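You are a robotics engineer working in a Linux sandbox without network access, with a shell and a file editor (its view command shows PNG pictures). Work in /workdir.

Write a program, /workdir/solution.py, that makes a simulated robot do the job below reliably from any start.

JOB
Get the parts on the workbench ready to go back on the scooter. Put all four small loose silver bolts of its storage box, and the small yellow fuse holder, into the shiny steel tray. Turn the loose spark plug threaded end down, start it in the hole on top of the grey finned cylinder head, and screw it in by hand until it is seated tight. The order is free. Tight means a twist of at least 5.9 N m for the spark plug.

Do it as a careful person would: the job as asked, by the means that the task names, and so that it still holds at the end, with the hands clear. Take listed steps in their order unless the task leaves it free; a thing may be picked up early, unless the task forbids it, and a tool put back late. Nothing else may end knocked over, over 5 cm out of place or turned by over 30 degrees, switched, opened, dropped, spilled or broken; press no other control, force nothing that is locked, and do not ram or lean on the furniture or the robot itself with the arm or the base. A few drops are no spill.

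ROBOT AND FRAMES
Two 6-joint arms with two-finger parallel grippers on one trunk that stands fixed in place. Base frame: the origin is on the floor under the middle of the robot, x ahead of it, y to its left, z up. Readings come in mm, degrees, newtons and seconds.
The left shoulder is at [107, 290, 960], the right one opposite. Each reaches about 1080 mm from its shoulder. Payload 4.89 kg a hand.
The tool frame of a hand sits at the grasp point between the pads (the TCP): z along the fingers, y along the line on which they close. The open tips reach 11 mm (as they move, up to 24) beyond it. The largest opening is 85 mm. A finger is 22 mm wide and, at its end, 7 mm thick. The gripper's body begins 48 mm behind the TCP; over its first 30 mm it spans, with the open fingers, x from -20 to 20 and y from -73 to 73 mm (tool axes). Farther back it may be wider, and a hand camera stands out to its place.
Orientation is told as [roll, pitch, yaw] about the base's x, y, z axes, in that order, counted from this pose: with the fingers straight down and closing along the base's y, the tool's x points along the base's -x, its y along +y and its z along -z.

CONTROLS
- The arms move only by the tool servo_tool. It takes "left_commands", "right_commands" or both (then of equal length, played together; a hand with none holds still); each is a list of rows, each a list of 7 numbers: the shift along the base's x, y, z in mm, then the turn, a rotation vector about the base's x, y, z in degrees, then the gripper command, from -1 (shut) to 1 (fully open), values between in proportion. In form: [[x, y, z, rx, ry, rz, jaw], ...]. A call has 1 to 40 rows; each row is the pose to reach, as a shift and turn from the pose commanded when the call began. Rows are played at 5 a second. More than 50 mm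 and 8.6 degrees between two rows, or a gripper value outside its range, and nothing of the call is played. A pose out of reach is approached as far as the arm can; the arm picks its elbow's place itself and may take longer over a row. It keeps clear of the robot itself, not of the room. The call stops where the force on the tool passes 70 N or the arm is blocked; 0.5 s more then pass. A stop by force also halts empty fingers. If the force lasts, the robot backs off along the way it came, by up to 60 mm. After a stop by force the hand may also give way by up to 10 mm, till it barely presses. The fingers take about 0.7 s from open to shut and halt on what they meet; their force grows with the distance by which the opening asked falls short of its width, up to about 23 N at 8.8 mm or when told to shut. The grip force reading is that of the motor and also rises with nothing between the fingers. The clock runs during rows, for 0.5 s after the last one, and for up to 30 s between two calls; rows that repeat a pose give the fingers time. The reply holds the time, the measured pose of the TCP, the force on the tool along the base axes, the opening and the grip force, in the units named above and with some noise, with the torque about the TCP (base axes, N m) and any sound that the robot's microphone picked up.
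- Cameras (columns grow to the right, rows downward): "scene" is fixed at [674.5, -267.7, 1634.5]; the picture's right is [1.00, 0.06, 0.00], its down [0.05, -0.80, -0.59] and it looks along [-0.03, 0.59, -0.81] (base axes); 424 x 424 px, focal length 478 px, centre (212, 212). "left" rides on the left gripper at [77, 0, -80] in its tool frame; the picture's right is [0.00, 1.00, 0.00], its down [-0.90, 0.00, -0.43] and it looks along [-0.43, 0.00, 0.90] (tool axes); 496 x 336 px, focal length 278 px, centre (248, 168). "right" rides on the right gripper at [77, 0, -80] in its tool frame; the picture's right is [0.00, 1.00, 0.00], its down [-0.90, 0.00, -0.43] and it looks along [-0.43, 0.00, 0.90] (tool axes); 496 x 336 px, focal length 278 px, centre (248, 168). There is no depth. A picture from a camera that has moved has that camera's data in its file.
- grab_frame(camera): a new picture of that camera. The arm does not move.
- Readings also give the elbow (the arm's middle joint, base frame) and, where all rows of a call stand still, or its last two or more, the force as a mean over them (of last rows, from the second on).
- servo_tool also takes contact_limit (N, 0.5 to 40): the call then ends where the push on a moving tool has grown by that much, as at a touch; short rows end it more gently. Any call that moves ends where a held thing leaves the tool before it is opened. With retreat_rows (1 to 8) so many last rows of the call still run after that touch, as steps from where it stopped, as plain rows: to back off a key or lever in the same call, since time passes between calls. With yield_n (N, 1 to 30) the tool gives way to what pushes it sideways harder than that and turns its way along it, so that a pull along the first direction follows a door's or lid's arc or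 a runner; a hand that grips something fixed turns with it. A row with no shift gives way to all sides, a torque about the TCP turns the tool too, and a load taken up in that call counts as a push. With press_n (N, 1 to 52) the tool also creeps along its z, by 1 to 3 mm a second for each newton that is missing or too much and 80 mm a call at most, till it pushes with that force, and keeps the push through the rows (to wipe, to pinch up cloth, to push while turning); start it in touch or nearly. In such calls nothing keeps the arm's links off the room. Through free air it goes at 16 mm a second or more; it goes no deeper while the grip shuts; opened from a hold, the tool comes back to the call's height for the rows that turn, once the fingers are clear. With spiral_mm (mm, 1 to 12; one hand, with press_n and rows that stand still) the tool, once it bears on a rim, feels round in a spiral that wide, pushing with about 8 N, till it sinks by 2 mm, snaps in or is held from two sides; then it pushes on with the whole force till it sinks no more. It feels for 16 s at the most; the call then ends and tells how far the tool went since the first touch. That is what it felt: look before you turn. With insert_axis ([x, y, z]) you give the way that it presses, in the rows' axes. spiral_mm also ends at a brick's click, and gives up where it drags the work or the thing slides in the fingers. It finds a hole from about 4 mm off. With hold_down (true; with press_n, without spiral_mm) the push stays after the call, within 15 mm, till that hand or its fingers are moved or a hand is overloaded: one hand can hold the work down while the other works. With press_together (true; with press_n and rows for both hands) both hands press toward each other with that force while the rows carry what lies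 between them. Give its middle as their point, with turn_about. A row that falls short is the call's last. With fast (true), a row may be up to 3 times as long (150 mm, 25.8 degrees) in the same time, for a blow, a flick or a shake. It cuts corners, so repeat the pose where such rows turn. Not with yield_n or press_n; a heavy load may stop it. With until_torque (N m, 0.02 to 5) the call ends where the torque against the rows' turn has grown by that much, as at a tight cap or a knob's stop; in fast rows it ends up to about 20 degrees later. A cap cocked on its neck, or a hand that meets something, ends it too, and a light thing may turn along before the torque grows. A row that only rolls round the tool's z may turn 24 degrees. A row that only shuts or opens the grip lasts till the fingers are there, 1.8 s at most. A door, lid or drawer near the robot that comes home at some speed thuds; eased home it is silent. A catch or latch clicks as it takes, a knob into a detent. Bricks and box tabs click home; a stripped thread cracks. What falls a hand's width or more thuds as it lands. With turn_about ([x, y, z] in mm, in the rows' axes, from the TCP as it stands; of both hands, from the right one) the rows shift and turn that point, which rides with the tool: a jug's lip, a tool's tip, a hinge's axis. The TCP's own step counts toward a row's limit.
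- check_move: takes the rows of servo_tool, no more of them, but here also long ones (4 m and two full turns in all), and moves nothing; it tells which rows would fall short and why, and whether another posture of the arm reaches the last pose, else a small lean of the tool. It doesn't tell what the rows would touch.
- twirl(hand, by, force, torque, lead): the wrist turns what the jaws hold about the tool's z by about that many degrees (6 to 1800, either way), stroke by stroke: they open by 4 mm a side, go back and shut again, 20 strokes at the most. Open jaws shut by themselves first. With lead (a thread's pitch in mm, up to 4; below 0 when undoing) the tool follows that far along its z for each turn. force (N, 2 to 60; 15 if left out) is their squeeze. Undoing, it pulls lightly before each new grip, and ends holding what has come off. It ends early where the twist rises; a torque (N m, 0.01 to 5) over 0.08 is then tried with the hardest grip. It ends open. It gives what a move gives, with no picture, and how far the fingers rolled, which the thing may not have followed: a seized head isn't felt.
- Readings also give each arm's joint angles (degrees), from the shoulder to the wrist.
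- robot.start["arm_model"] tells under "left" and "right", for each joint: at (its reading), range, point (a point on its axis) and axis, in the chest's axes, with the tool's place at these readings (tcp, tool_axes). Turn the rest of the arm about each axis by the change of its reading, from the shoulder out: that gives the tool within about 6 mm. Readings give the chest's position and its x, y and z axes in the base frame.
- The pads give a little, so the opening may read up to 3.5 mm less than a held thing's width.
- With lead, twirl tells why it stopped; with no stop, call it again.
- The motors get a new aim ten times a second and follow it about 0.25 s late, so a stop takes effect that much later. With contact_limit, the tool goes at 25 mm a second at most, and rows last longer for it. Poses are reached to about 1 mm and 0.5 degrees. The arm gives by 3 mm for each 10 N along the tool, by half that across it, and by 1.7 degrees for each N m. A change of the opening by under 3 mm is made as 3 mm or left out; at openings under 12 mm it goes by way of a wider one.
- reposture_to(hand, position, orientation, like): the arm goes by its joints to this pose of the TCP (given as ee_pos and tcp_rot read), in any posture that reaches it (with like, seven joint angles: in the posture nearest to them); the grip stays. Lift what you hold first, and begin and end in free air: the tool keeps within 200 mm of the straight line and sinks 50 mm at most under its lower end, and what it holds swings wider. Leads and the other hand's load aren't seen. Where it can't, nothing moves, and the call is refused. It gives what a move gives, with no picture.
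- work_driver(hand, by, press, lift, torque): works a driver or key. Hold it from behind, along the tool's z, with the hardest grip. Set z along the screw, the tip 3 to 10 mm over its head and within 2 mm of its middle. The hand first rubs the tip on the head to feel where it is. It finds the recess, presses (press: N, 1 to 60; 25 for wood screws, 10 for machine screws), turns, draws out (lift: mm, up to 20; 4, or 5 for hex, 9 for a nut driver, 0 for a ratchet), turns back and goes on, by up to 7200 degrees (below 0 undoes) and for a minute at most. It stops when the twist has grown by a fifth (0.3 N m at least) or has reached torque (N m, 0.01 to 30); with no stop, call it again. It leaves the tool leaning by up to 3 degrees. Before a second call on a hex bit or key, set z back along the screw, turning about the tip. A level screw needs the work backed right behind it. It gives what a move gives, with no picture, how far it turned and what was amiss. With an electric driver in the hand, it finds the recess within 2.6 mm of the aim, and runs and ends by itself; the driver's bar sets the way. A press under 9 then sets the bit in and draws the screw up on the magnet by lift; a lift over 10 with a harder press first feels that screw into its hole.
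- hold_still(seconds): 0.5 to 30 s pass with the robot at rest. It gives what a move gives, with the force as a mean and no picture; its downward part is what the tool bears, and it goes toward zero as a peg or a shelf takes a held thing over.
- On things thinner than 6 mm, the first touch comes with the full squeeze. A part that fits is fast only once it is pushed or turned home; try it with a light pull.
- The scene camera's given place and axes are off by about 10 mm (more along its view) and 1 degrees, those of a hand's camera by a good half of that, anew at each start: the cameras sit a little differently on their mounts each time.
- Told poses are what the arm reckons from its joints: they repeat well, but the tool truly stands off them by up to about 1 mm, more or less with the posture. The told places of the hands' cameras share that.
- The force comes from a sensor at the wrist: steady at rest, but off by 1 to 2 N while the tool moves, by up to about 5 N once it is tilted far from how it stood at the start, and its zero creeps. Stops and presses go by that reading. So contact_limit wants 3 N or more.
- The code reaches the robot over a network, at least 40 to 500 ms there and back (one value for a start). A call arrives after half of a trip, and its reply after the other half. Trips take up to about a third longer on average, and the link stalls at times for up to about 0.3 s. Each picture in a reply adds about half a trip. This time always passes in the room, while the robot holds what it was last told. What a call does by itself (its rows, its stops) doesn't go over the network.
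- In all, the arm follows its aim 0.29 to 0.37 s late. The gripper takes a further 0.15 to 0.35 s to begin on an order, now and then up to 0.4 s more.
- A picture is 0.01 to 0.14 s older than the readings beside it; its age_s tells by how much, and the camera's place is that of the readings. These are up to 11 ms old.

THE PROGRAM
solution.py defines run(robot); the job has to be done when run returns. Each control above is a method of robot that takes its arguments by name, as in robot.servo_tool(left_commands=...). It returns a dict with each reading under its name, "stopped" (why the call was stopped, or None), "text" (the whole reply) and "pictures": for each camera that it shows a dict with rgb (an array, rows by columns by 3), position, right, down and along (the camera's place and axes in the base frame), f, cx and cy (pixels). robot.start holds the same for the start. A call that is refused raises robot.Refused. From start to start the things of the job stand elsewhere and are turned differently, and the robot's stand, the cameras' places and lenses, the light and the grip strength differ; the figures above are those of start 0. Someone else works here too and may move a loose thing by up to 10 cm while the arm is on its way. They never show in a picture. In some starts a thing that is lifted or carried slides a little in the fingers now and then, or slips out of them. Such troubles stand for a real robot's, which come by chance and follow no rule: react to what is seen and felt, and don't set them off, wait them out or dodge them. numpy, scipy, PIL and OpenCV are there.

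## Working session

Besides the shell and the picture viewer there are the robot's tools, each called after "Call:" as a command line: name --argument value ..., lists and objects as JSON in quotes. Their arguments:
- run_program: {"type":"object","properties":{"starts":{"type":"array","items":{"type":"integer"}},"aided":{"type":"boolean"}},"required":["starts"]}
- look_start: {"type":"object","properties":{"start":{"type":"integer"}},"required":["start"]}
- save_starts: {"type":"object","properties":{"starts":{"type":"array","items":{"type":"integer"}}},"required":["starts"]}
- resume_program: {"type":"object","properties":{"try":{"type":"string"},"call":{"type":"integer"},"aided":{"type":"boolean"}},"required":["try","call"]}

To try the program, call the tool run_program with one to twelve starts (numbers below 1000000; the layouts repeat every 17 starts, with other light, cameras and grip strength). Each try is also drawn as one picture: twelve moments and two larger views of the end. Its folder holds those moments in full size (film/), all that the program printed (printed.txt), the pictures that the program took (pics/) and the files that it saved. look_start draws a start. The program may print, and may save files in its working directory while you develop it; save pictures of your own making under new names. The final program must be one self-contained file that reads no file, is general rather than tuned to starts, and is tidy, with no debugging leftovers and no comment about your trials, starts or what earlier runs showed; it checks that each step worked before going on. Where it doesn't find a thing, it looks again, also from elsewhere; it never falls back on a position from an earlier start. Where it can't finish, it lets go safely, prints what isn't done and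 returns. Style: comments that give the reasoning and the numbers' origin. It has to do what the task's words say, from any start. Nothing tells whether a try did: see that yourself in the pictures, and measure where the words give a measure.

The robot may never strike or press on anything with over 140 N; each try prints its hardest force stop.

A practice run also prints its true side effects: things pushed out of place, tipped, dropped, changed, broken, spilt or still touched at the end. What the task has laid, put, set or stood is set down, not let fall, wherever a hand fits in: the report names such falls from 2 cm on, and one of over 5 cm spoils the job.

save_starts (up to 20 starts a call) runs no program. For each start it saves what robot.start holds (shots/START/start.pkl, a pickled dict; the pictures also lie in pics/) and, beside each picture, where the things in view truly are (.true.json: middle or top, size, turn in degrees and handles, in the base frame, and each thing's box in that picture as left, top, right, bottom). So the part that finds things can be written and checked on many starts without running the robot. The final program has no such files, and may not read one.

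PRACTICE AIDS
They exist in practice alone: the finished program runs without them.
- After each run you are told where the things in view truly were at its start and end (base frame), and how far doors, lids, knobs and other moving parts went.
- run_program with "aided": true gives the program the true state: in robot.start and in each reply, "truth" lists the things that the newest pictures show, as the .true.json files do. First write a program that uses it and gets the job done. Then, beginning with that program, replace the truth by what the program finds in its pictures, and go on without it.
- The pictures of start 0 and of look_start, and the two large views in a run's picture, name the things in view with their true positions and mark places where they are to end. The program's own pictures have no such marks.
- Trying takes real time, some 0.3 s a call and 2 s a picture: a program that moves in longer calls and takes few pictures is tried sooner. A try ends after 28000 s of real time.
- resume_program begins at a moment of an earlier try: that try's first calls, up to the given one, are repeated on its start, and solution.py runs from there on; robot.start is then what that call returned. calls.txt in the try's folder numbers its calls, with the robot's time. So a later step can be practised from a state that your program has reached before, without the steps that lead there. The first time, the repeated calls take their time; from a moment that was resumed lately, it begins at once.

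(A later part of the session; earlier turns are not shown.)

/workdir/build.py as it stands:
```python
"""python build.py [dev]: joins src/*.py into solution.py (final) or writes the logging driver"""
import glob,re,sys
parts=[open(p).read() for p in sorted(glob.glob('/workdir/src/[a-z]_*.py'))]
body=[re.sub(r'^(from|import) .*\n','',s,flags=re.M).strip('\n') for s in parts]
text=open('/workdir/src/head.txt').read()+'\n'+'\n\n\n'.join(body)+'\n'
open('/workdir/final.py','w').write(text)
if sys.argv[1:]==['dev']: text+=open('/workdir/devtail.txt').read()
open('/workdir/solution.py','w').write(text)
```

View /workdir/runs/057_start509/film.png

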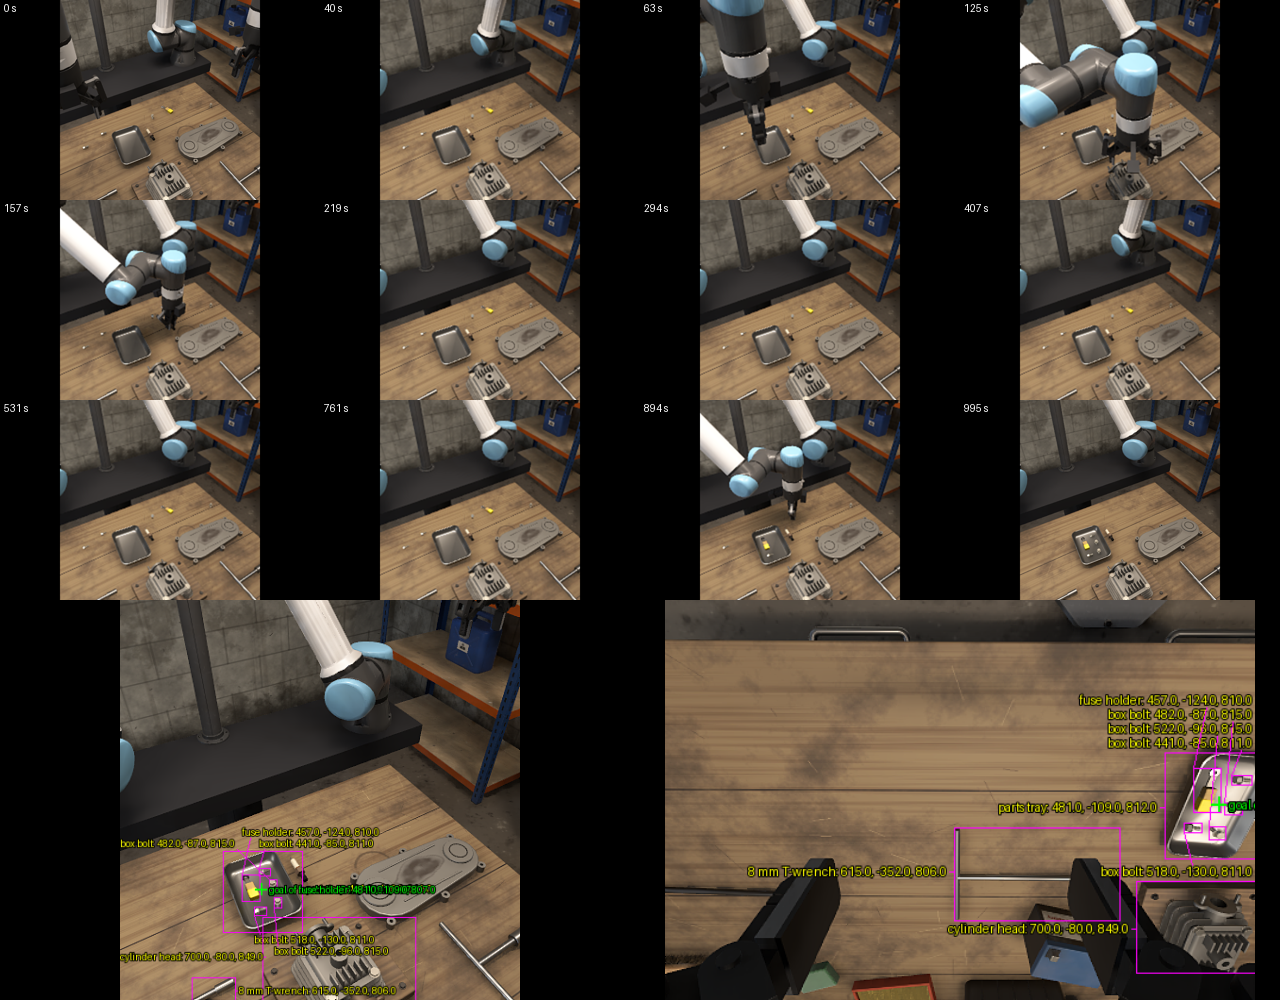

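```bash
cd /workdir && ls runs/057_start509 runs/057_start509/film; ls runs/057_start509/pics | grep png | tr '\n' ' '; cat show.py; sed -n 60,140p runs/057_start509/calls.txt | cut -c1-220
```

```text
runs/057_start509:
calls.txt
film
film.png
pics
printed.txt
solution.py

runs/057_start509/film:
00_0s.png
01_40s.png
02_63s.png
03_125s.png
04_157s.png
05_219s.png
06_294s.png
07_407s.png
08_531s.png
09_761s.png
10_894s.png
11_995s.png
000_left.png 000_right.png 000_scene.png 007_left.png 011_left.png 014_left.png 018_left.png 021_left.png 025_left.png 028_left.png 032_left.png 035_left.png 039_left.png 042_left.png 049_right.png 052_right.png 056_right.png 059_right.png 063_right.png 067_right.png 070_right.png 074_right.png 077_right.png 081_right.png 084_right.png 092_right.png 096_right.png 101_right.png 106_right.png 138_right.png 141_right.png 144_right.png 148_right.png 151_right.png 155_right.png 158_right.png 161_right.png 164_right.png 168_right.png 171_right.png 179_left.png 182_left.png 185_left.png 189_left.png 192_left.png 195_left.png 199_left.png 202_left.png 205_left.png 208_left.png 212_left.png 220_right.png 224_right.png 229_right.png 233_right.png 248_right.png 251_right.png 254_right.png 258_right.png 261_right.png 264_right.png 267_right.png 270_right.png 274_right.png 277_right.png 280_right.png 284_left.png 287_left.png 291_left.png 294_left.png 297_left.png 300_left.png 303_left.png 306_left.png 310_left.png 313_left.png 316_left.png 324_right.png 328_right.png 332_right.png 336_right.png 350_right.png 353_right.png 356_right.png 359_right.png 363_right.png 366_right.png 369_right.png 372_right.png 375_right.png 378_right.png 381_right.png 387_left.png 390_left.png 393_left.png 396_left.png 399_left.png 402_left.png 405_left.png 409_left.png 412_left.png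 415_left.png 418_left.png 425_right.png 429_right.png 433_right.png 437_right.png 450_right.png 453_right.png 456_right.png 459_right.png 462_right.png 465_right.png 468_right.png 471_right.png 475_right.png 478_right.png 481_right.png 485_left.png 488_left.png 491_left.png 494_left.png 497_left.png 500_left.png 504_left.png 507_left.png 510_left.png 513_left.png 516_left.png 522_right.png 526_right.png 530_right.png 534_right.png 549_right.png 554_right.png 579_right.png 582_right.png 587_right.png 611_right.png 615_right.png 638_right.png 642_right.png 668_right.png 674_left.png 695_left.png import sys
from rp import *
from a_motion import *
rec=records(sys.argv[1]); a,b=int(sys.argv[2]),int(sys.argv[3])
foot=np.array([float(v) for v in sys.argv[4].split(',')]) if len(sys.argv)>4 else np.zeros(3)
np.set_printoptions(precision=1,suppress=True,linewidth=220)
side='left'
for k in range(max(a-30,0),min(b+1,len(rec))):
    n,arg,r=rec[k]
    for s in('left','right'):
        if s+'_commands' in arg: side=s
    if k<a: continue
    if n=='check_move': print(k,r['text'][:150]); continue
    if n=='grab_frame': print(k,'frame',[(t['name'],t['centre'],t.get('yaw'),t.get('tilt')) for t in r.get('truth') or [] if t['name'] in('plug spanner','spark plug')]); continue
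    R=Rotation.from_euler('xyz',r[side+'_tcp_rot'],degrees=True).as_matrix()@TOOL_DOWN; p=np.array(r[side+'_ee_pos'])
    rows=arg.get(side+'_commands',[[0]*7]); y,l=yaw_and_lean(R)
    print(k,'%.1f'%r['clock'],side[0],len(rows),np.array(rows[-1]),{x:v for x,v in arg.items() if 'comm' not in x and x!='turn_about'},'p',p+R@foot,'y%.1f'%y,l[:2],'F',np.array(r[side+'_ft_force']),'M',np.round(r[side+'_moment'],2).tolist(),'w',r[side+'_grip_width'],'STOP' if r['stopped'] else '')
60 73.7 s servo_tool
61 74.8 s hold_still
62 74.8 s grab_frame
63 77.4 s servo_tool
64 78.5 s hold_still
65 78.5 s grab_frame
66 81.9 s servo_tool
67 83.0 s hold_still
68 83.0 s grab_frame
69 85.8 s servo_tool
70 86.9 s hold_still
71 87.0 s grab_frame
72 117.0 s check_move
73 122.1 s servo_tool
74 124.8 s servo_tool
75 125.8 s hold_still
76 125.9 s grab_frame
77 126.2 s check_move
78 129.9 s servo_tool
79 131.0 s hold_still
80 131.1 s grab_frame
81 131.3 s check_move
82 135.3 s servo_tool
83 136.4 s hold_still
84 136.5 s grab_frame
85 137.1 s check_move
86 140.3 s servo_tool
87 141.4 s hold_still
88 141.4 s grab_frame
89 144.3 s check_move
90 145.9 s check_move
91 147.5 s servo_tool
92 148.4 s servo_tool
93 149.3 s servo_tool
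94 150.2 s servo_tool
95 151.1 s servo_tool
96 153.4 s servo_tool
97 154.9 s servo_tool
98 155.9 s servo_tool
99 157.0 s servo_tool
100 158.5 s servo_tool
101 159.7 s servo_tool
102 160.8 s hold_still
103 161.7 s servo_tool
104 162.8 s servo_tool
105 164.6 s servo_tool
106 165.8 s servo_tool
107 166.8 s hold_still
108 167.7 s servo_tool
109 169.0 s servo_tool
110 169.9 s servo_tool
111 170.9 s servo_tool
112 174.2 s servo_tool
113 175.1 s servo_tool
114 177.1 s servo_tool
115 178.2 s hold_still
116 178.2 s grab_frame
117 180.4 s servo_tool
118 181.4 s hold_still
119 181.5 s grab_frame
120 183.3 s servo_tool
121 184.3 s hold_still
122 184.4 s grab_frame
123 185.9 s servo_tool
124 187.0 s hold_still
125 187.1 s grab_frame
126 189.8 s servo_tool
127 190.9 s hold_still
128 191.0 s grab_frame
129 193.7 s servo_tool
130 194.8 s hold_still
131 194.9 s grab_frame
132 197.2 s servo_tool
133 198.2 s hold_still
134 198.3 s grab_frame
135 199.9 s servo_tool
136 201.0 s hold_still
137 201.0 s grab_frame
138 203.6 s servo_tool
139 204.6 s hold_still
140 204.7 s grab_frame
```

```bash
cd /workdir && cat rp.py | head -40; python - <<'E'
from PIL import Image
ims=[Image.open(f'runs/057_start509/pics/{n}.png') for n in ('106_right','233_right','336_right','534_right')]
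W=Image.new('RGB',(992*1+496*0,672))
for k,im in enumerate(ims): W.paste(im,((k%2)*496,(k//2)*336))
W=W.resize((1488,1008),Image.LANCZOS); W.save('v/m509.png')
E
cat runs/057_start509/printed.txt; ls runs/057_start509/pics/106*; cat runs/057_start509/pics/106_right.json
```

```text
"""offline access to a recorded run"""
import glob,pickle,re
from dm import *
def records(run):
    f=open(glob.glob(f'/workdir/runs/{run}/rec.pkl')[0],'rb'); out=[]
    while True:
        try: out.append(pickle.load(f))
        except EOFError: return out
class Replay:
    class Refused(Exception): pass
    def __init__(s,run): s.rec=records(run); s.start=s.rec[0][2]; s.k=0
    def __getattr__(s,name):
        def g(**k):
            s.k+=1; n,_,rep=s.rec[s.k]; assert n==name,(s.k,n,name); return rep
        return g
def run_views(run):
    """all views of a run (with .call, .rgb), cameras calibrated from the first 18"""
    from b_views import View,Camera,calibrate,rough_level
    import os
    rec=records(run); C={'left':Camera(),'right':Camera()}; V=[]; w={}
    for k,(n,a,rep) in enumerate(rec):
        for s in C:
            if s+'_grip_width' in rep: w[s]=rep[s+'_grip_width']
        if n=='grab_frame' and a['camera'] in C:
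            s=a['camera']; v=View(rep['pictures'][s],C[s],w[s]); v.call=k; v.side=s; v.rgb=rep['pictures'][s]['rgb'].astype(np.float32); v.truth=rep.get('truth'); V.append(v)
    N=20 if int(run[:3])<32 else 22
    for c in C.values(): c.learn_wood([v for v in V[:N] if v.camera is c])
    p=glob.glob(f'/workdir/runs/{run}/')[0]+'cal.pkl'
    if not os.path.exists(p):
        b,m=calibrate(V[:N],rough_level(V[:N],range(760,850,10))); pickle.dump((b,m,{s:C[s].mount for s in C}),open(p,'wb'))
    b,m,M=pickle.load(open(p,'rb'))
    for s in C: C[s].mount[:]=M[s]
    T={}
    for n,a,rep in rec[:72]:
        for t in rep.get('truth') or []:
            L=T.setdefault(t['name'],[])
            if all(np.linalg.norm(np.subtract(t['centre'],o['centre']))>5 for o in L): L.append(t)
    return V,b,m,T
def colour(chart):
    l,w,g=np.moveaxis(chart.tones+[0,0.65,0.03],-1,0)
Trouble: the plug does not come to lie
Trouble: the fingers met something 40 mm over [476. -25. 825.]
Trouble: the fingers met something 40 mm over [470. -25. 827.]
Trouble: the fingers met something 40 mm over [476. -24. 825.]
Trouble: the fingers met something 40 mm over [476. -25. 825.]
Not done: the plug is not started in its hole
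runs/057_start509/pics/106_right.json
runs/057_start509/pics/106_right.png
{"position": [381.3, -17.4, 988.1], "right": [0.02, 0.9998, -0.0024], "down": [0.9026, -0.017, 0.4302], "along": [0.43, -0.0108, -0.9028], "f": 277.7, "cx": 248.0, "cy": 168.0, "age_s": 0.029}
```

View /workdir/v/m509.png

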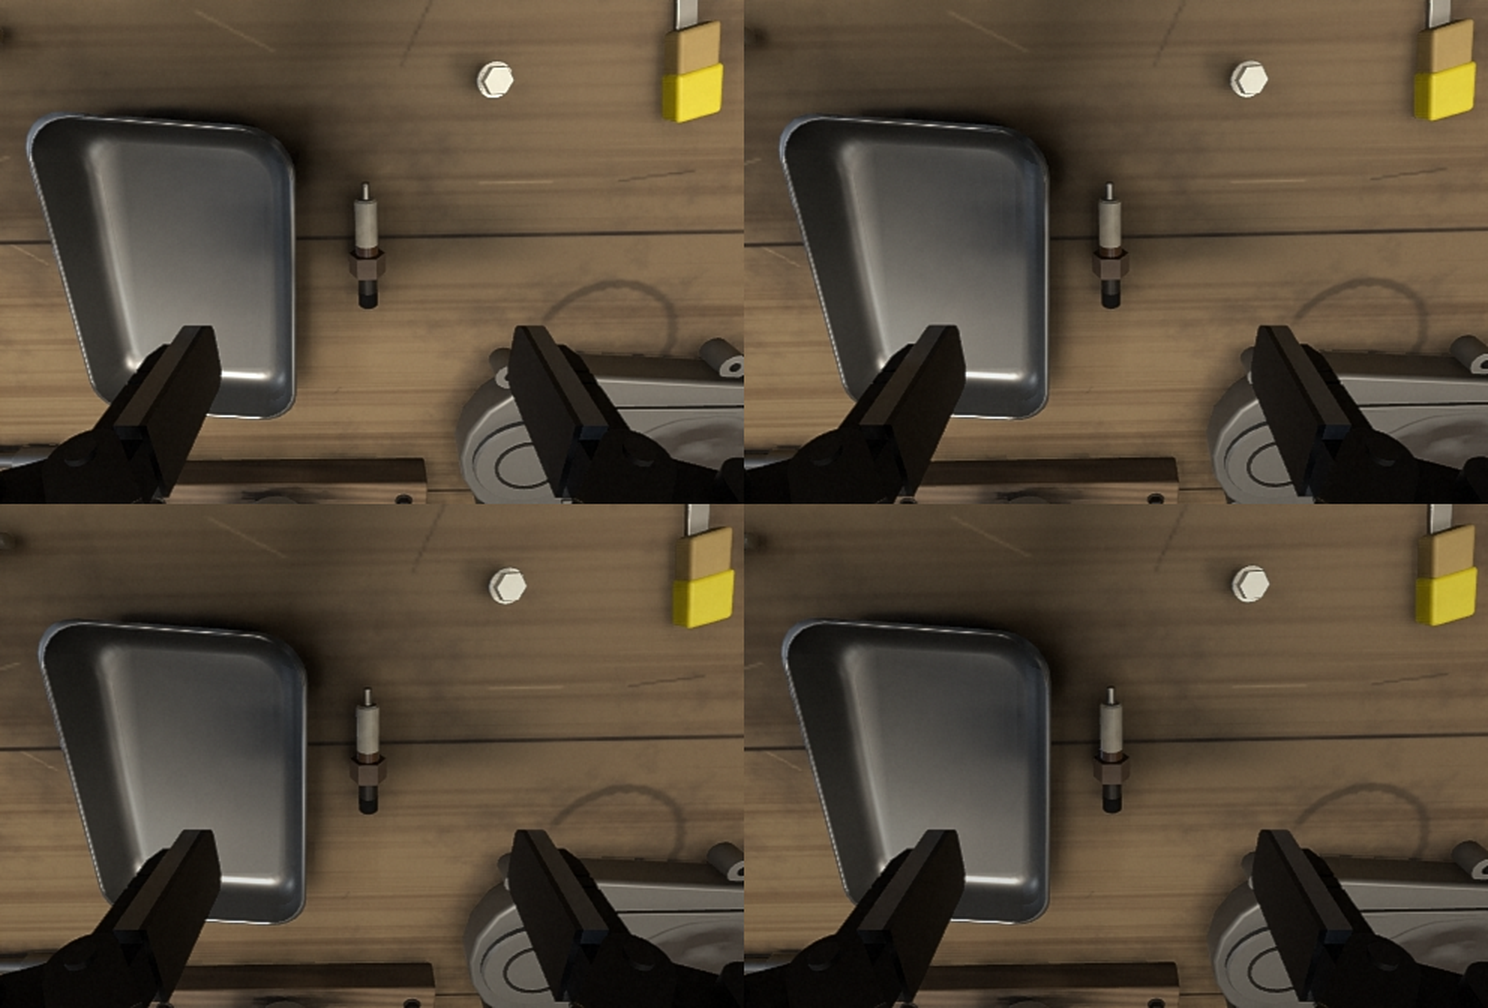

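```bash
cd /workdir; cat devtail.txt; cat lg.sh; python build.py dev
```

```text
# ---- dev only
import sys; sys.path.insert(0,'/workdir')
from devlog import Spy,log,trace,short,traceback,truth
class _G:
    def __getattr__(s,k): return globals()[k]
    def __setattr__(s,k,v): globals()[k]=v
trace(Workplace,'examine','pick','lower','let_go')
trace(_G(),'sight_hole','plug_top','find_corners','start_thread','lay_plug_out','stand_up','raise_spanner','fit_socket','lever','pull_spanner','lay_spanner','stow','tidy_up','run_down')
_survey=Workplace.survey
def _s(w):
    _survey(w); log('survey',w.bench,[(k,short(f)) for k,f in w.room.things])
Workplace.survey=_s
_run,_print=run,print
def print(*a): log('PRINT',*a); _print(*a)
def run(robot):
    try: _run(Spy(robot))
    except Exception: log(traceback.format_exc()); raise
    log('END')
#!/bin/bash
# short log of a run
grep -v "stopped: stopped\|PRINT\|let_go\| stow .*-> None\|examine  tray" /workdir/runs/$1*/log.txt | sed -e "s/'//g" -e 's/  */ /g' -e 's/ \[[0-9]*s\]$//' | awk '{ if ($3=="survey") print substr($0,1,'${2:-520}'); else print substr($0,1,200)}'
```

Call:
run_program --starts '[509]' --aided true

```text
start 509: the program ran to its end; ended at 1048 s after 635 calls; force stops 0; side effects: none; picture: runs/058_start509/film.png
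truly, at the start (base frame, mm): box bolt middle [400.0, -257.0, 807.0], turned -93.0 degrees; parts tray middle [481.0, -109.0, 812.0], turned -5.0 degrees; box bolt middle [370.0, -177.0, 807.0], turned -96.0 degrees; box bolt middle [390.0, 33.0, 811.0], turned -148.0 degrees; box bolt middle [461.0, 293.0, 811.0], turned -62.0 degrees; fuse holder middle [376.0, 113.0, 806.0], turned -165.0 degrees; cylinder head middle [700.0, -80.0, 849.0], turned -90.0 degrees; drive case cover middle [600.0, 169.0, 813.0], turned -90.0 degrees; scooter battery middle [720.0, -300.0, 850.0], turned -15.0 degrees; 8 mm T-wrench middle [615.0, -352.0, 806.0], turned 0.0 degrees; plug spanner middle [790.0, 207.0, 811.0], turned 0.0 degrees; motor oil bottle middle [960.0, 260.0, 911.0], turned -80.0 degrees; spark plug middle [466.0, -20.0, 808.0], turned -90.0 degrees; air box lid middle [930.0, -370.0, 871.0], turned -90.0 degrees; funnel middle [940.0, 100.0, 862.0], turned -90.0 degrees
truly, at the end (base frame, mm): box bolt middle [437.0, -86.0, 811.0], turned -6.0 degrees; parts tray middle [481.0, -109.0, 812.0], turned -5.0 degrees; box bolt middle [521.0, -94.0, 811.0], turned -6.0 degrees; box bolt middle [519.0, -127.0, 815.0], turned 62.0 degrees; box bolt middle [482.0, -90.0, 811.0], turned -5.0 degrees; fuse holder middle [456.0, -124.0, 810.0], turned 174.0 degrees; cylinder head middle [700.0, -80.0, 849.0], turned -90.0 degrees; 8 mm T-wrench middle [615.0, -352.0, 806.0], turned 0.0 degrees
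truly, parts that move: left bench drawer slides from 0 (shut) to 340 (open) mm: 0 at the start, 0 to 0 on the way, 0 at the end
The plug is tight with 7.8 N m; the last degrees were turned with the plug spanner.
With the fuse: it slipped out of the right hand at [396. 119. 866.]
With the bolt: the fingers closed to 0 mm at [464. 291. 826.]
The job is done.
```

```bash
cd /workdir; ./lg.sh 058_start509 | head -30; python show.py 058_start509 85 135
```

```text
 89.3 #71 survey 800.002775012137 [(head, F(1.02 [700.5 -80.5 898. ] 0)), (tray, F(1.04 [ 481.5 -109.5 825. ] 175)), (spanner, F(1.21 [790.5 206.5 811. ] 90)), (fuse, F(0.93 [392.5 117. 810. ] 193)), (plug, F(1.12 [467.5 -20. 809. ] -1)), (bolt, F(0.89 [389.8 30.6 809. ] None)), (bolt, F(0.88 [ 370.5 -177.7 809. ] 90)), (bolt, F(0.75 [462.2 289.6 809. ] None)), (bolt, F(0.84 [ 400.6 -257.5 809. ] 89))]
 140.6 #85 sight_hole (,,) [700.5 -80.5 898. ] -> ([700.4 -80.2 897.9],0.3)
 145.5 #89 examine plug F(1.12 [467.5 -20. 809. ] -1) -> F(1.22 [468.5 -20. 809. ] 1)
 159.5 #98 pick Opt(2.9 right 28 [476.5 -19.9 826.1] yaw 1 lean [0. 0.]) (9,21) -> None
 169.5 #106 lower [487.9 61.2 826.1] 6 -> True
 169.5 #106 lay_plug_out F(1.22 [468.5 -20. 809. ] 1) [700.4 -80.2 898. ] -> F(1.00 [480. 60. 809.] 9)
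 173.4 #111 examine plug F(1.00 [480. 60. 809.] 9) -> F(1.21 [479.5 61. 809. ] 9)
 191.2 #120 pick Opt(7.3 right 30 [454.7 57.1 825.1] yaw -171 lean [44.4 7. ]) (8,13) -> None
 202.0 #126 stand_up Hold([71. 0.2 70.5] [28.9 0. 52.8]) ([688.9 -92.9 980.7],) -> None
 216.4 #134 start_thread [700.4 -80.2 898. ] Hold([71. 0.2 70.5] [28.9 0. 52.8]) -> True
 236.3 #145 plug_top [700.4 -80.2 898. ] -> 962.0
 381.1 #210 plug_top [700.5 -80.4 898. ] -> 951.9
 504.9 #273 find_corners -> 95.8
 516.0 #279 plug_top [700.6 -80.7 898. ] -> 944.2
 516.0 #279 run_down [700.4 -80.2 898. ] -> ([700.6 -80.7 898. ],95.8)
 531.1 #289 examine spanner F(1.21 [790.5 206.5 811. ] 90) -> F(1.19 [790.5 208.5 811. ] 90)
 547.0 #300 pick Opt(0.0 left 24 [784.2 182.5 831.6] yaw -88 lean [14.5 28.1]) (9,15) -> None
 560.4 #308 raise_spanner Hold([91.8 -0. 39.7] [84.1 0. 59.9]) -> Hold([91.8 -0. 39.7] [114.7 -0. 60.8])
 580.7 #321 fit_socket Hold([91.8 -0. 39.7] [114.7 -0. 60.8]) [700.6 -80.7 898. ] 95.8 -> -54.0
 616.1 #344 lever [700.6 -80.7 898. ] -54.0 -> (7.8,-70.1)
 635.0 #352 pull_spanner Hold([91.8 -0. 39.7] [114.7 -0. 60.8]) [700.6 -80.7 898. ] -70.1 -> None
 654.4 #364 lower [772.6 154. 830.1] -> True
 654.4 #364 lay_spanner Hold([91.8 -0. 39.7] [114.7 -0. 60.8]) F(1.21 [790.5 206.5 811. ] 90) -> None
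 672.5 #376 examine fuse F(0.93 [392.5 117. 810. ] 193) -> F(1.06 [390. 117. 810.] 195)
 683.6 #384 pick Opt(0.2 right 38 [395.8 118.6 826.1] yaw 15 lean [0. 0.]) (4,25) -> None
 684.8 #386 stow fuse F(0.93 [392.5 117. 810. ] 193) ((21,18),(21,0)) 174.8 !! Lost it slipped out of the right hand at [396. 119. 866.]
 770.6 #455 survey 800.002775012137 [(head, F(1.02 [700.5 -80.5 898. ] 0)), (seated plug, F(1.00 [700.6 -80.7 898. ] 0)), (tray, F(1.05 [ 482. -109.5 825. ] 175)), (spanner, F(1.22 [778. 211.5 811. ] 90)), (fuse, F(1.02 [388. 116. 810.] 195)), (bolt, F(0.88 [ 370.7 -177.7 809. ] 90)), (bolt, F(0.89 [390.5 29.8 809. ] None)), (bolt, F(0.84 [ 400. -258.1 809. ] 88)), (bolt, F(0.75 [462.6 294.6 809. ] None))]
 818.3 #468 examine fuse F(1.02 [388. 116. 810.] 195) -> F(1.07 [386.5 116.5 810. ] 196)
 827.5 #474 pick Opt(0.2 right 38 [392.3 118.2 826.1] yaw 16 lean [0. 0.]) (4,25) -> None
 839.0 #484 lower [ 477.6 -126.4 830. ] 6 -> True
85 frame [('spark plug', [466.0, -20.0, 808.0], -90.0, 90), ('plug spanner', [790.0, 207.0, 811.0], 0.0, 94)]
86 every row is in reach
87 144.5 r 12 [-242.    60.6  -71.     0.2    0.2   90.9    1. ] {} p [458.1 -19.3 909. ] y-0.7 [0.2 0.1] F [-0.1  0.1  0.3] M [-0.01, -0.01, 0.01] w 85.2 
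88 145.5 r 1 [0 0 0 0 0 0 0] {'seconds': 0.5} p [458.3 -19.5 908.9] y-0.8 [0.1 0.1] F [-0.2  0.1  0.4] M [-0.01, -0.02, 0.0] w 85.2 
89 frame [('spark plug', [466.0, -20.0, 808.0], -90.0, 90), ('plug spanner', [790.0, 207.0, 811.0], 0.0, 94)]
90 every row is in reach
91 every row is in reach
92 152.3 r 1 [ 18.2  -0.4 -24.8  -0.1   0.1   1.8  -0.3] {} p [475.9 -20.  884.5] y1.0 [-0.1 -0.1] F [0.3 0.  0.6] M [-0.02, 0.04, 0.01] w 28.4 
93 153.2 r 1 [  0.6   0.1 -30.4   0.1  -0.1  -0.   -0.3] {} p [477.3 -19.5 854.1] y1.0 [-0.1 -0.1] F [0.  0.4 0. ] M [-0.05, 0.0, 0.01] w 28.4 
94 154.1 r 1 [-0.8 -0.4  0.   0.1 -0.1 -0.  -0.3] {} p [476.4 -20.5 854.1] y1.0 [-0.1 -0. ] F [0.1 0.1 0.4] M [0.0, 0.01, 0.01] w 28.4 
95 154.9 r 1 [ 0.1  0.6  0.   0.  -0.1 -0.  -0.3] {} p [476.4 -20.5 854. ] y1.0 [-0.1 -0.1] F [-0.1  0.2  0.5] M [-0.03, -0.01, 0.0] w 28.4 
96 155.9 r 1 [ 0.1  0.6  0.1  0.1 -0.1 -0.  -0.3] {} p [476.2 -19.  853.9] y1.0 [0.1 0.3] F [-0.2 -0.2  0.3] M [0.03, -0.04, 0.0] w 28.4 
97 158.1 r 7 [  0.3  -0.9 -27.8  -0.3   0.1  -0.   -0.3] {'contact_limit': 4} p [476.3 -20.1 826.2] y1.0 [-0.2 -0.1] F [0.3 0.2 0.3] M [-0.02, 0.05, 0.02] w 28.4 
98 159.5 r 1 [ 0.  0.  0.  0.  0.  0. -1.] {} p [476.2 -20.  826.1] y1.0 [ 0.3 -0.4] F [0.  0.2 0.1] M [-0.03, 0.04, 0.01] w 18.4 
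99 160.5 r 1 [ 0.  0. 20.  0.  0. -0. -1.] {} p [476.4 -19.8 845.8] y1.0 [ 0.3 -0.4] F [ 0.   0.4 -0.3] M [-0.06, 0.01, 0.0] w 18.4 
100 161.7 r 2 [11.5 81.   2.3  0.4  0.3  7.8 -1. ] {} p [488.3  61.6 848.4] y8.7 [-0.   0.2] F [ 0.3  0.  -0.4] M [0.01, 0.03, 0.0] w 18.4 
101 163.2 r 4 [ -0.4  -0.4 -14.3  -0.2  -0.    0.1  -1. ] {'contact_limit': 4} p [487.6  60.6 834.1] y8.6 [-0.   0.2] F [0.  0.4 0. ] M [-0.06, 0.01, 0.02] w 18.4 
102 165.2 r 8 [  0.3   0.6 -14.   -0.2  -0.    0.2  -1. ] {'contact_limit': 4} p [487.8  60.9 826.2] y9.0 [-0.3 -0.1] F [ 0.2 -0.1  1. ] M [0.05, -0.01, 0.01] w 18.4 STOP
103 166.3 r 1 [0 0 0 0 0 0 0] {'seconds': 0.5} p [487.7  60.9 826.2] y9.0 [-0.3 -0.1] F [ 0.  -0.4  0.5] M [0.05, -0.01, 0.01] w 18.4 
104 167.2 r 1 [ 0.   0.   1.5  0.1 -0.3 -0.2 -1. ] {} p [487.5  60.9 827.5] y9.0 [-0.3 -0.1] F [-0.5 -0.1 -0.4] M [0.01, -0.08, 0.0] w 18.4 
105 168.6 r 1 [ 0.   0.   0.   0.   0.   0.  -0.3] {} p [487.4  60.8 827.6] y9.0 [-0.   0.3] F [0.1 0.2 0.3] M [-0.03, 0.01, 0.01] w 32.0 
106 169.5 r 1 [ 0.   0.  45.  -0.3 -0.  -0.2 -0.3] {} p [487.7  60.9 872.7] y8.5 [ 0.3 -0.4] F [ 0.5  0.3 -0.1] M [-0.04, 0.09, -0.01] w 32.0 
107 every row is in reach
108 170.8 r 1 [-16.8  -2.3  36.8   0.4   0.3   0.3  -0.3] {} p [471.1  59.  909.5] y9.0 [0.1 0.3] F [0.2 0.3 0. ] M [-0.04, 0.04, -0.01] w 32.0 
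109 172.3 r 1 [0. 0. 0. 0. 0. 0. 1.] {} p [471.1  59.2 909.2] y9.0 [-0.   0.2] F [ 0.2 -0.1 -0.1] M [0.03, 0.03, 0.0] w 84.8 
110 173.4 r 1 [0 0 0 0 0 0 0] {'seconds': 0.5} p [471.2  59.2 909.2] y9.0 [-0.   0.2] F [ 0.1 -0.1  0.1] M [0.03, 0.02, 0.01] w 84.8 
111 frame [('spark plug', [477.0, 61.0, 808.0], -81.0, 90), ('plug spanner', [790.0, 207.0, 811.0], 0.0, 94)]
112 every row is in reach
113 182.4 r 26 [-14.8  -1.9 -41.3 -53.8 -18.1 152.4  -0.3] {} p [455.6  56.7 868.5] y170.5 [39.9  6.5] F [-0.4  2.4  0. ] M [-0.27, -0.07, -0.16] w 29.6 
114 183.7 r 3 [ -0.9   0.4  -5.4 -11.8  -6.5  13.6  -0.3] {} p [455.1  57.2 862.4] y-171.2 [44.6  7. ] F [-0.3  2.4 -0.7] M [-0.26, -0.12, -0.18] w 29.9 
115 184.6 r 1 [-0.4 -0.1 -9.3 -0.1  0.1  0.1 -0.3] {} p [455.5  57.1 853.3] y-171.3 [44.6  7. ] F [-0.2  2.2 -0.7] M [-0.25, -0.12, -0.15] w 29.6 
116 185.5 r 1 [-0.8 -0.  -0.2 -0.2  0.1  0.3 -0.3] {} p [454.3  57.8 853.1] y-170.7 [44.3  7. ] F [-0.7  2.1 -0.6] M [-0.24, -0.17, -0.17] w 29.6 
117 186.4 r 1 [ 0.4 -0.7  0.   0.3 -0.2 -0.2 -0.3] {} p [454.8  56.  853.2] y-170.8 [44.5  7.4] F [-0.5  2.5 -0.6] M [-0.29, -0.13, -0.2] w 29.9 
118 187.3 r 1 [-0.1  1.1 -0.1 -0.2  0.1 -0.2 -0.3] {} p [454.3  57.6 853.2] y-171.3 [44.6  7. ] F [-0.7  2.5 -0.8] M [-0.27, -0.18, -0.22] w 29.6 
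119 189.7 r 8 [  0.4  -0.5 -28.1  -0.2   0.1   0.3  -0.3] {'contact_limit': 4} p [455.1  57.2 825.1] y-170.8 [44.3  6.9] F [-0.5  2.5 -0.4] M [-0.29, -0.12, -0.2] w 29.6 
120 191.2 r 1 [ 0.  0.  0.  0.  0.  0. -1.] {} p [455.1  57.2 825.1] y-170.8 [44.3  6.9] F [-0.4  2.7  0.1] M [-0.29, -0.08, -0.21] w 10.4 
121 every row is in reach
122 every row is in reach
123 197.2 r 23 [   0.     0.    55.2   97.7   53.  -104.8   -1. ] {} p [455.2  57.  879.8] y48.1 [30.2 33.8] F [ 0.2  2.  -0.3] M [-0.27, 0.03, -0.08] w 10.4 
124 198.9 r 3 [  0.   0. 110.  -0.   0.  -0.  -1.] {} p [454.9  56.5 990.3] y48.2 [30.2 33.8] F [0.4 2.5 0. ] M [-0.34, 0.06, -0.11] w 10.4 
125 201.1 r 7 [ 234.  -149.4   -0.5   -0.1    0.    -0.    -1. ] {} p [689.2 -92.4 989.7] y48.0 [30.6 33.4] F [ 0.   2.2 -0.2] M [-0.28, 0.03, -0.11] w 10.4 
126 202.0 r 1 [-0.3 -0.5 -9.   0.1  0.3  0.3 -1. ] {} p [688.8 -93.3 980.6] y48.3 [30.  33.8] F [0.8 1.9 0. ] M [-0.27, 0.13, -0.02] w 10.4 
127 202.9 r 1 [ 0.1  0.4  0.1 -0.2 -0.2 -0.2 -1. ] {} p [688.9 -93.1 980.6] y48.3 [30.  33.8] F [0.7 2.  0.3] M [-0.3, 0.12, -0.04] w 10.4 
128 204.0 r 1 [0 0 0 0 0 0 0] {'seconds': 0.5} p [688.8 -93.1 980.7] y48.3 [30.  33.8] F [0.5 2.  0.1] M [-0.29, 0.1, -0.05] w 10.4 
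129 208.7 r 21 [  0.1   0.2 -31.   -0.2  -0.2  -0.2  -1. ] {'contact_limit': 4} p [689.1 -93.4 953.1] y47.8 [30.6 33.4] F [0.9 1.8 0.6] M [-0.22, 0.08, -0.11] w 10.4 STOP
130 209.8 r 1 [0 0 0 0 0 0 0] {'seconds': 0.5} p [689.  -93.3 953.1] y47.8 [30.6 33.4] F [ 1.4 -1.7  0.3] M [-0.24, 0.08, -0.1] w 10.4 
131 211.1 r 3 [ 0.   0.  -2.5  0.   0.   0.  -1. ] {} p [689.1 -93.4 953.1] y48.1 [30.5 33.4] F [ 1.4 -1.8  4.1] M [-0.08, 0.03, -0.17] w 10.4 
132 213.8 r 10 [  0.   0.   0.   0.   0. -40.  -1.] {} p [683.6 -83.2 953.1] y8.2 [44.9  6. ] F [-0.4 -0.8  3.3] M [-0.27, -0.18, -0.22] w 10.4 
133 215.1 r 3 [ 0.  0.  3.  0.  0.  0. -1.] {} p [683.6 -83.2 953.1] y8.3 [44.8  6. ] F [-0.4 -0.1 -2.4] M [-0.24, -0.24, -0.26] w 10.4 
134 216.4 r 3 [ 0.  0.  3.  0.  0.  0. -1.] {} p [683.7 -83.1 953.2] y8.1 [44.4  5.8] F [-0.3 -0.4 -8. ] M [-0.21, -0.19, -0.24] w 10.4 
135 217.3 r 1 [ 0.  0. -3.  0.  0.  0. -1.] {} p [683.7 -83.1 953.2] y8.1 [44.5  5.8] F [-0.4 -0.5 -2.8] M [-0.25, -0.12, -0.26] w 10.4 
```

```bash
cd /workdir && ./lg.sh 058_start509 | tail -32; for n in 106 233 336 437 534; do cat runs/057_start509/pics/${n}_right.json; echo; done; sed -n 185,205p runs/057_start509/calls.txt; uptime
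```

```text
 531.1 #289 examine spanner F(1.21 [790.5 206.5 811. ] 90) -> F(1.19 [790.5 208.5 811. ] 90)
 547.0 #300 pick Opt(0.0 left 24 [784.2 182.5 831.6] yaw -88 lean [14.5 28.1]) (9,15) -> None
 560.4 #308 raise_spanner Hold([91.8 -0. 39.7] [84.1 0. 59.9]) -> Hold([91.8 -0. 39.7] [114.7 -0. 60.8])
 580.7 #321 fit_socket Hold([91.8 -0. 39.7] [114.7 -0. 60.8]) [700.6 -80.7 898. ] 95.8 -> -54.0
 616.1 #344 lever [700.6 -80.7 898. ] -54.0 -> (7.8,-70.1)
 635.0 #352 pull_spanner Hold([91.8 -0. 39.7] [114.7 -0. 60.8]) [700.6 -80.7 898. ] -70.1 -> None
 654.4 #364 lower [772.6 154. 830.1] -> True
 654.4 #364 lay_spanner Hold([91.8 -0. 39.7] [114.7 -0. 60.8]) F(1.21 [790.5 206.5 811. ] 90) -> None
 672.5 #376 examine fuse F(0.93 [392.5 117. 810. ] 193) -> F(1.06 [390. 117. 810.] 195)
 683.6 #384 pick Opt(0.2 right 38 [395.8 118.6 826.1] yaw 15 lean [0. 0.]) (4,25) -> None
 684.8 #386 stow fuse F(0.93 [392.5 117. 810. ] 193) ((21,18),(21,0)) 174.8 !! Lost it slipped out of the right hand at [396. 119. 866.]
 770.6 #455 survey 800.002775012137 [(head, F(1.02 [700.5 -80.5 898. ] 0)), (seated plug, F(1.00 [700.6 -80.7 898. ] 0)), (tray, F(1.05 [ 482. -109.5 825. ] 175)), (spanner, F(1.22 [778. 211.5 811. ] 90)), (fuse, F(1.02 [388. 116. 810.] 195)), (bolt, F(0.88 [ 370.7 -177.7 809. ] 90)), (bolt, F(0.89 [390.5 29.8 809. ] None)), (bolt, F(0.84 [ 400. -258.1 809. ] 88)), (bolt, F(0.75 [462.6 294.6 809. ] None))]
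 818.3 #468 examine fuse F(1.02 [388. 116. 810.] 195) -> F(1.07 [386.5 116.5 810. ] 196)
 827.5 #474 pick Opt(0.2 right 38 [392.3 118.2 826.1] yaw 16 lean [0. 0.]) (4,25) -> None
 839.0 #484 lower [ 477.6 -126.4 830. ] 6 -> True
 858.0 #498 examine bolt F(0.89 [390.5 29.8 809. ] None) -> F(1.00 [392. 35.4 809. ] None)
 866.2 #504 pick Opt(0.0 right 36 [392. 35.4 826.1] yaw 54 lean [0. 0.]) (4,25) -> None
 880.4 #514 lower [ 519.6 -130.5 829.8] 6 -> True
 897.3 #525 examine bolt F(0.88 [ 370.7 -177.7 809. ] 90) -> F(1.00 [ 370.1 -177.4 809. ] 91)
 906.1 #532 pick Opt(0.3 right 36 [ 370.1 -177.4 826.1] yaw 91 lean [0. 0.]) (4,25) -> None
 917.1 #542 lower [523.5 -94.4 830.1] 6 -> True
 933.0 #552 examine bolt F(0.84 [ 400. -258.1 809. ] 88) -> F(1.00 [ 400. -257.8 809. ] 90)
 943.7 #561 pick Opt(0.3 right 36 [ 400. -257.8 826.1] yaw 90 lean [0. 0.]) (4,25) -> None
 954.7 #571 lower [439.2 -87.3 830.4] 6 -> True
 972.6 #582 examine bolt F(0.75 [462.6 294.6 809. ] None) -> F(1.00 [464.4 291.1 809. ] None)
 986.3 #593 pick Opt(0.0 left 36 [464.4 291.1 826.1] yaw -18 lean [0. 0.]) (4,25) !! Trouble the fingers closed to 0 mm at [464. 291. 826.]
 986.3 #593 stow bolt F(0.75 [462.6 294.6 809. ] None) ((0,-18),(-21,0),(21,-8)) 174.8 !! Trouble the fingers closed to 0 mm at [464. 291. 826.]
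1009.8 #611 examine bolt F(0.67 [464.4 291.1 809. ] None) -> F(1.00 [374.5 277.2 809. ] -169)
1018.3 #617 pick Opt(0.2 left 36 [374.5 277.2 826.1] yaw 11 lean [0. 0.]) (4,25) -> None
1033.2 #629 lower [481. -90.6 830.2] 6 -> True
1039.5 #634 tidy_up -> ()
1048.0 #635 END
{"position": [381.3, -17.4, 988.1], "right": [0.02, 0.9998, -0.0024], "down": [0.9026, -0.017, 0.4302], "along": [0.43, -0.0108, -0.9028], "f": 277.7, "cx": 248.0, "cy": 168.0, "age_s": 0.029}
{"position": [381.0, -22.7, 987.8], "right": [0.0244, 0.9997, 0.0038], "down": [0.9015, -0.0237, 0.432], "along": [0.4319, -0.0071, -0.9018], "f": 277.7, "cx": 248.0, "cy": 168.0, "age_s": 0.027}
{"position": [380.3, -23.2, 987.8], "right": [0.0212, 0.9998, 0.001], "down": [0.9019, -0.0195, 0.4315], "along": [0.4314, -0.0083, -0.9021], "f": 277.7, "cx": 248.0, "cy": 168.0, "age_s": 0.055}
{"position": [380.6, -22.4, 987.8], "right": [0.0209, 0.9998, 0.0037], "down": [0.9036, -0.0205, 0.4279], "along": [0.4279, -0.0056, -0.9038], "f": 277.7, "cx": 248.0, "cy": 168.0, "age_s": 0.039}
{"position": [381.3, -22.9, 988.2], "right": [0.0233, 0.9997, 0.0014], "down": [0.903, -0.0216, 0.4291], "along": [0.429, -0.0087, -0.9033], "f": 277.7, "cx": 248.0, "cy": 168.0, "age_s": 0.046}
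185 295.1 s servo_tool
186 296.0 s servo_tool
187 296.2 s check_move
188 300.9 s servo_tool
189 302.0 s hold_still
190 302.1 s grab_frame
191 302.3 s check_move
192 306.2 s servo_tool
193 307.3 s hold_still
194 307.4 s grab_frame
195 307.6 s check_move
196 311.5 s servo_tool
197 312.6 s hold_still
198 312.6 s grab_frame
199 313.3 s check_move
200 316.4 s servo_tool
201 317.5 s hold_still
202 317.6 s grab_frame
203 319.9 s check_move
204 321.8 s check_move
205 323.5 s servo_tool
 14:18:01 up 17:20,  0 users,  load average: 0.05, 0.15, 0.72
```

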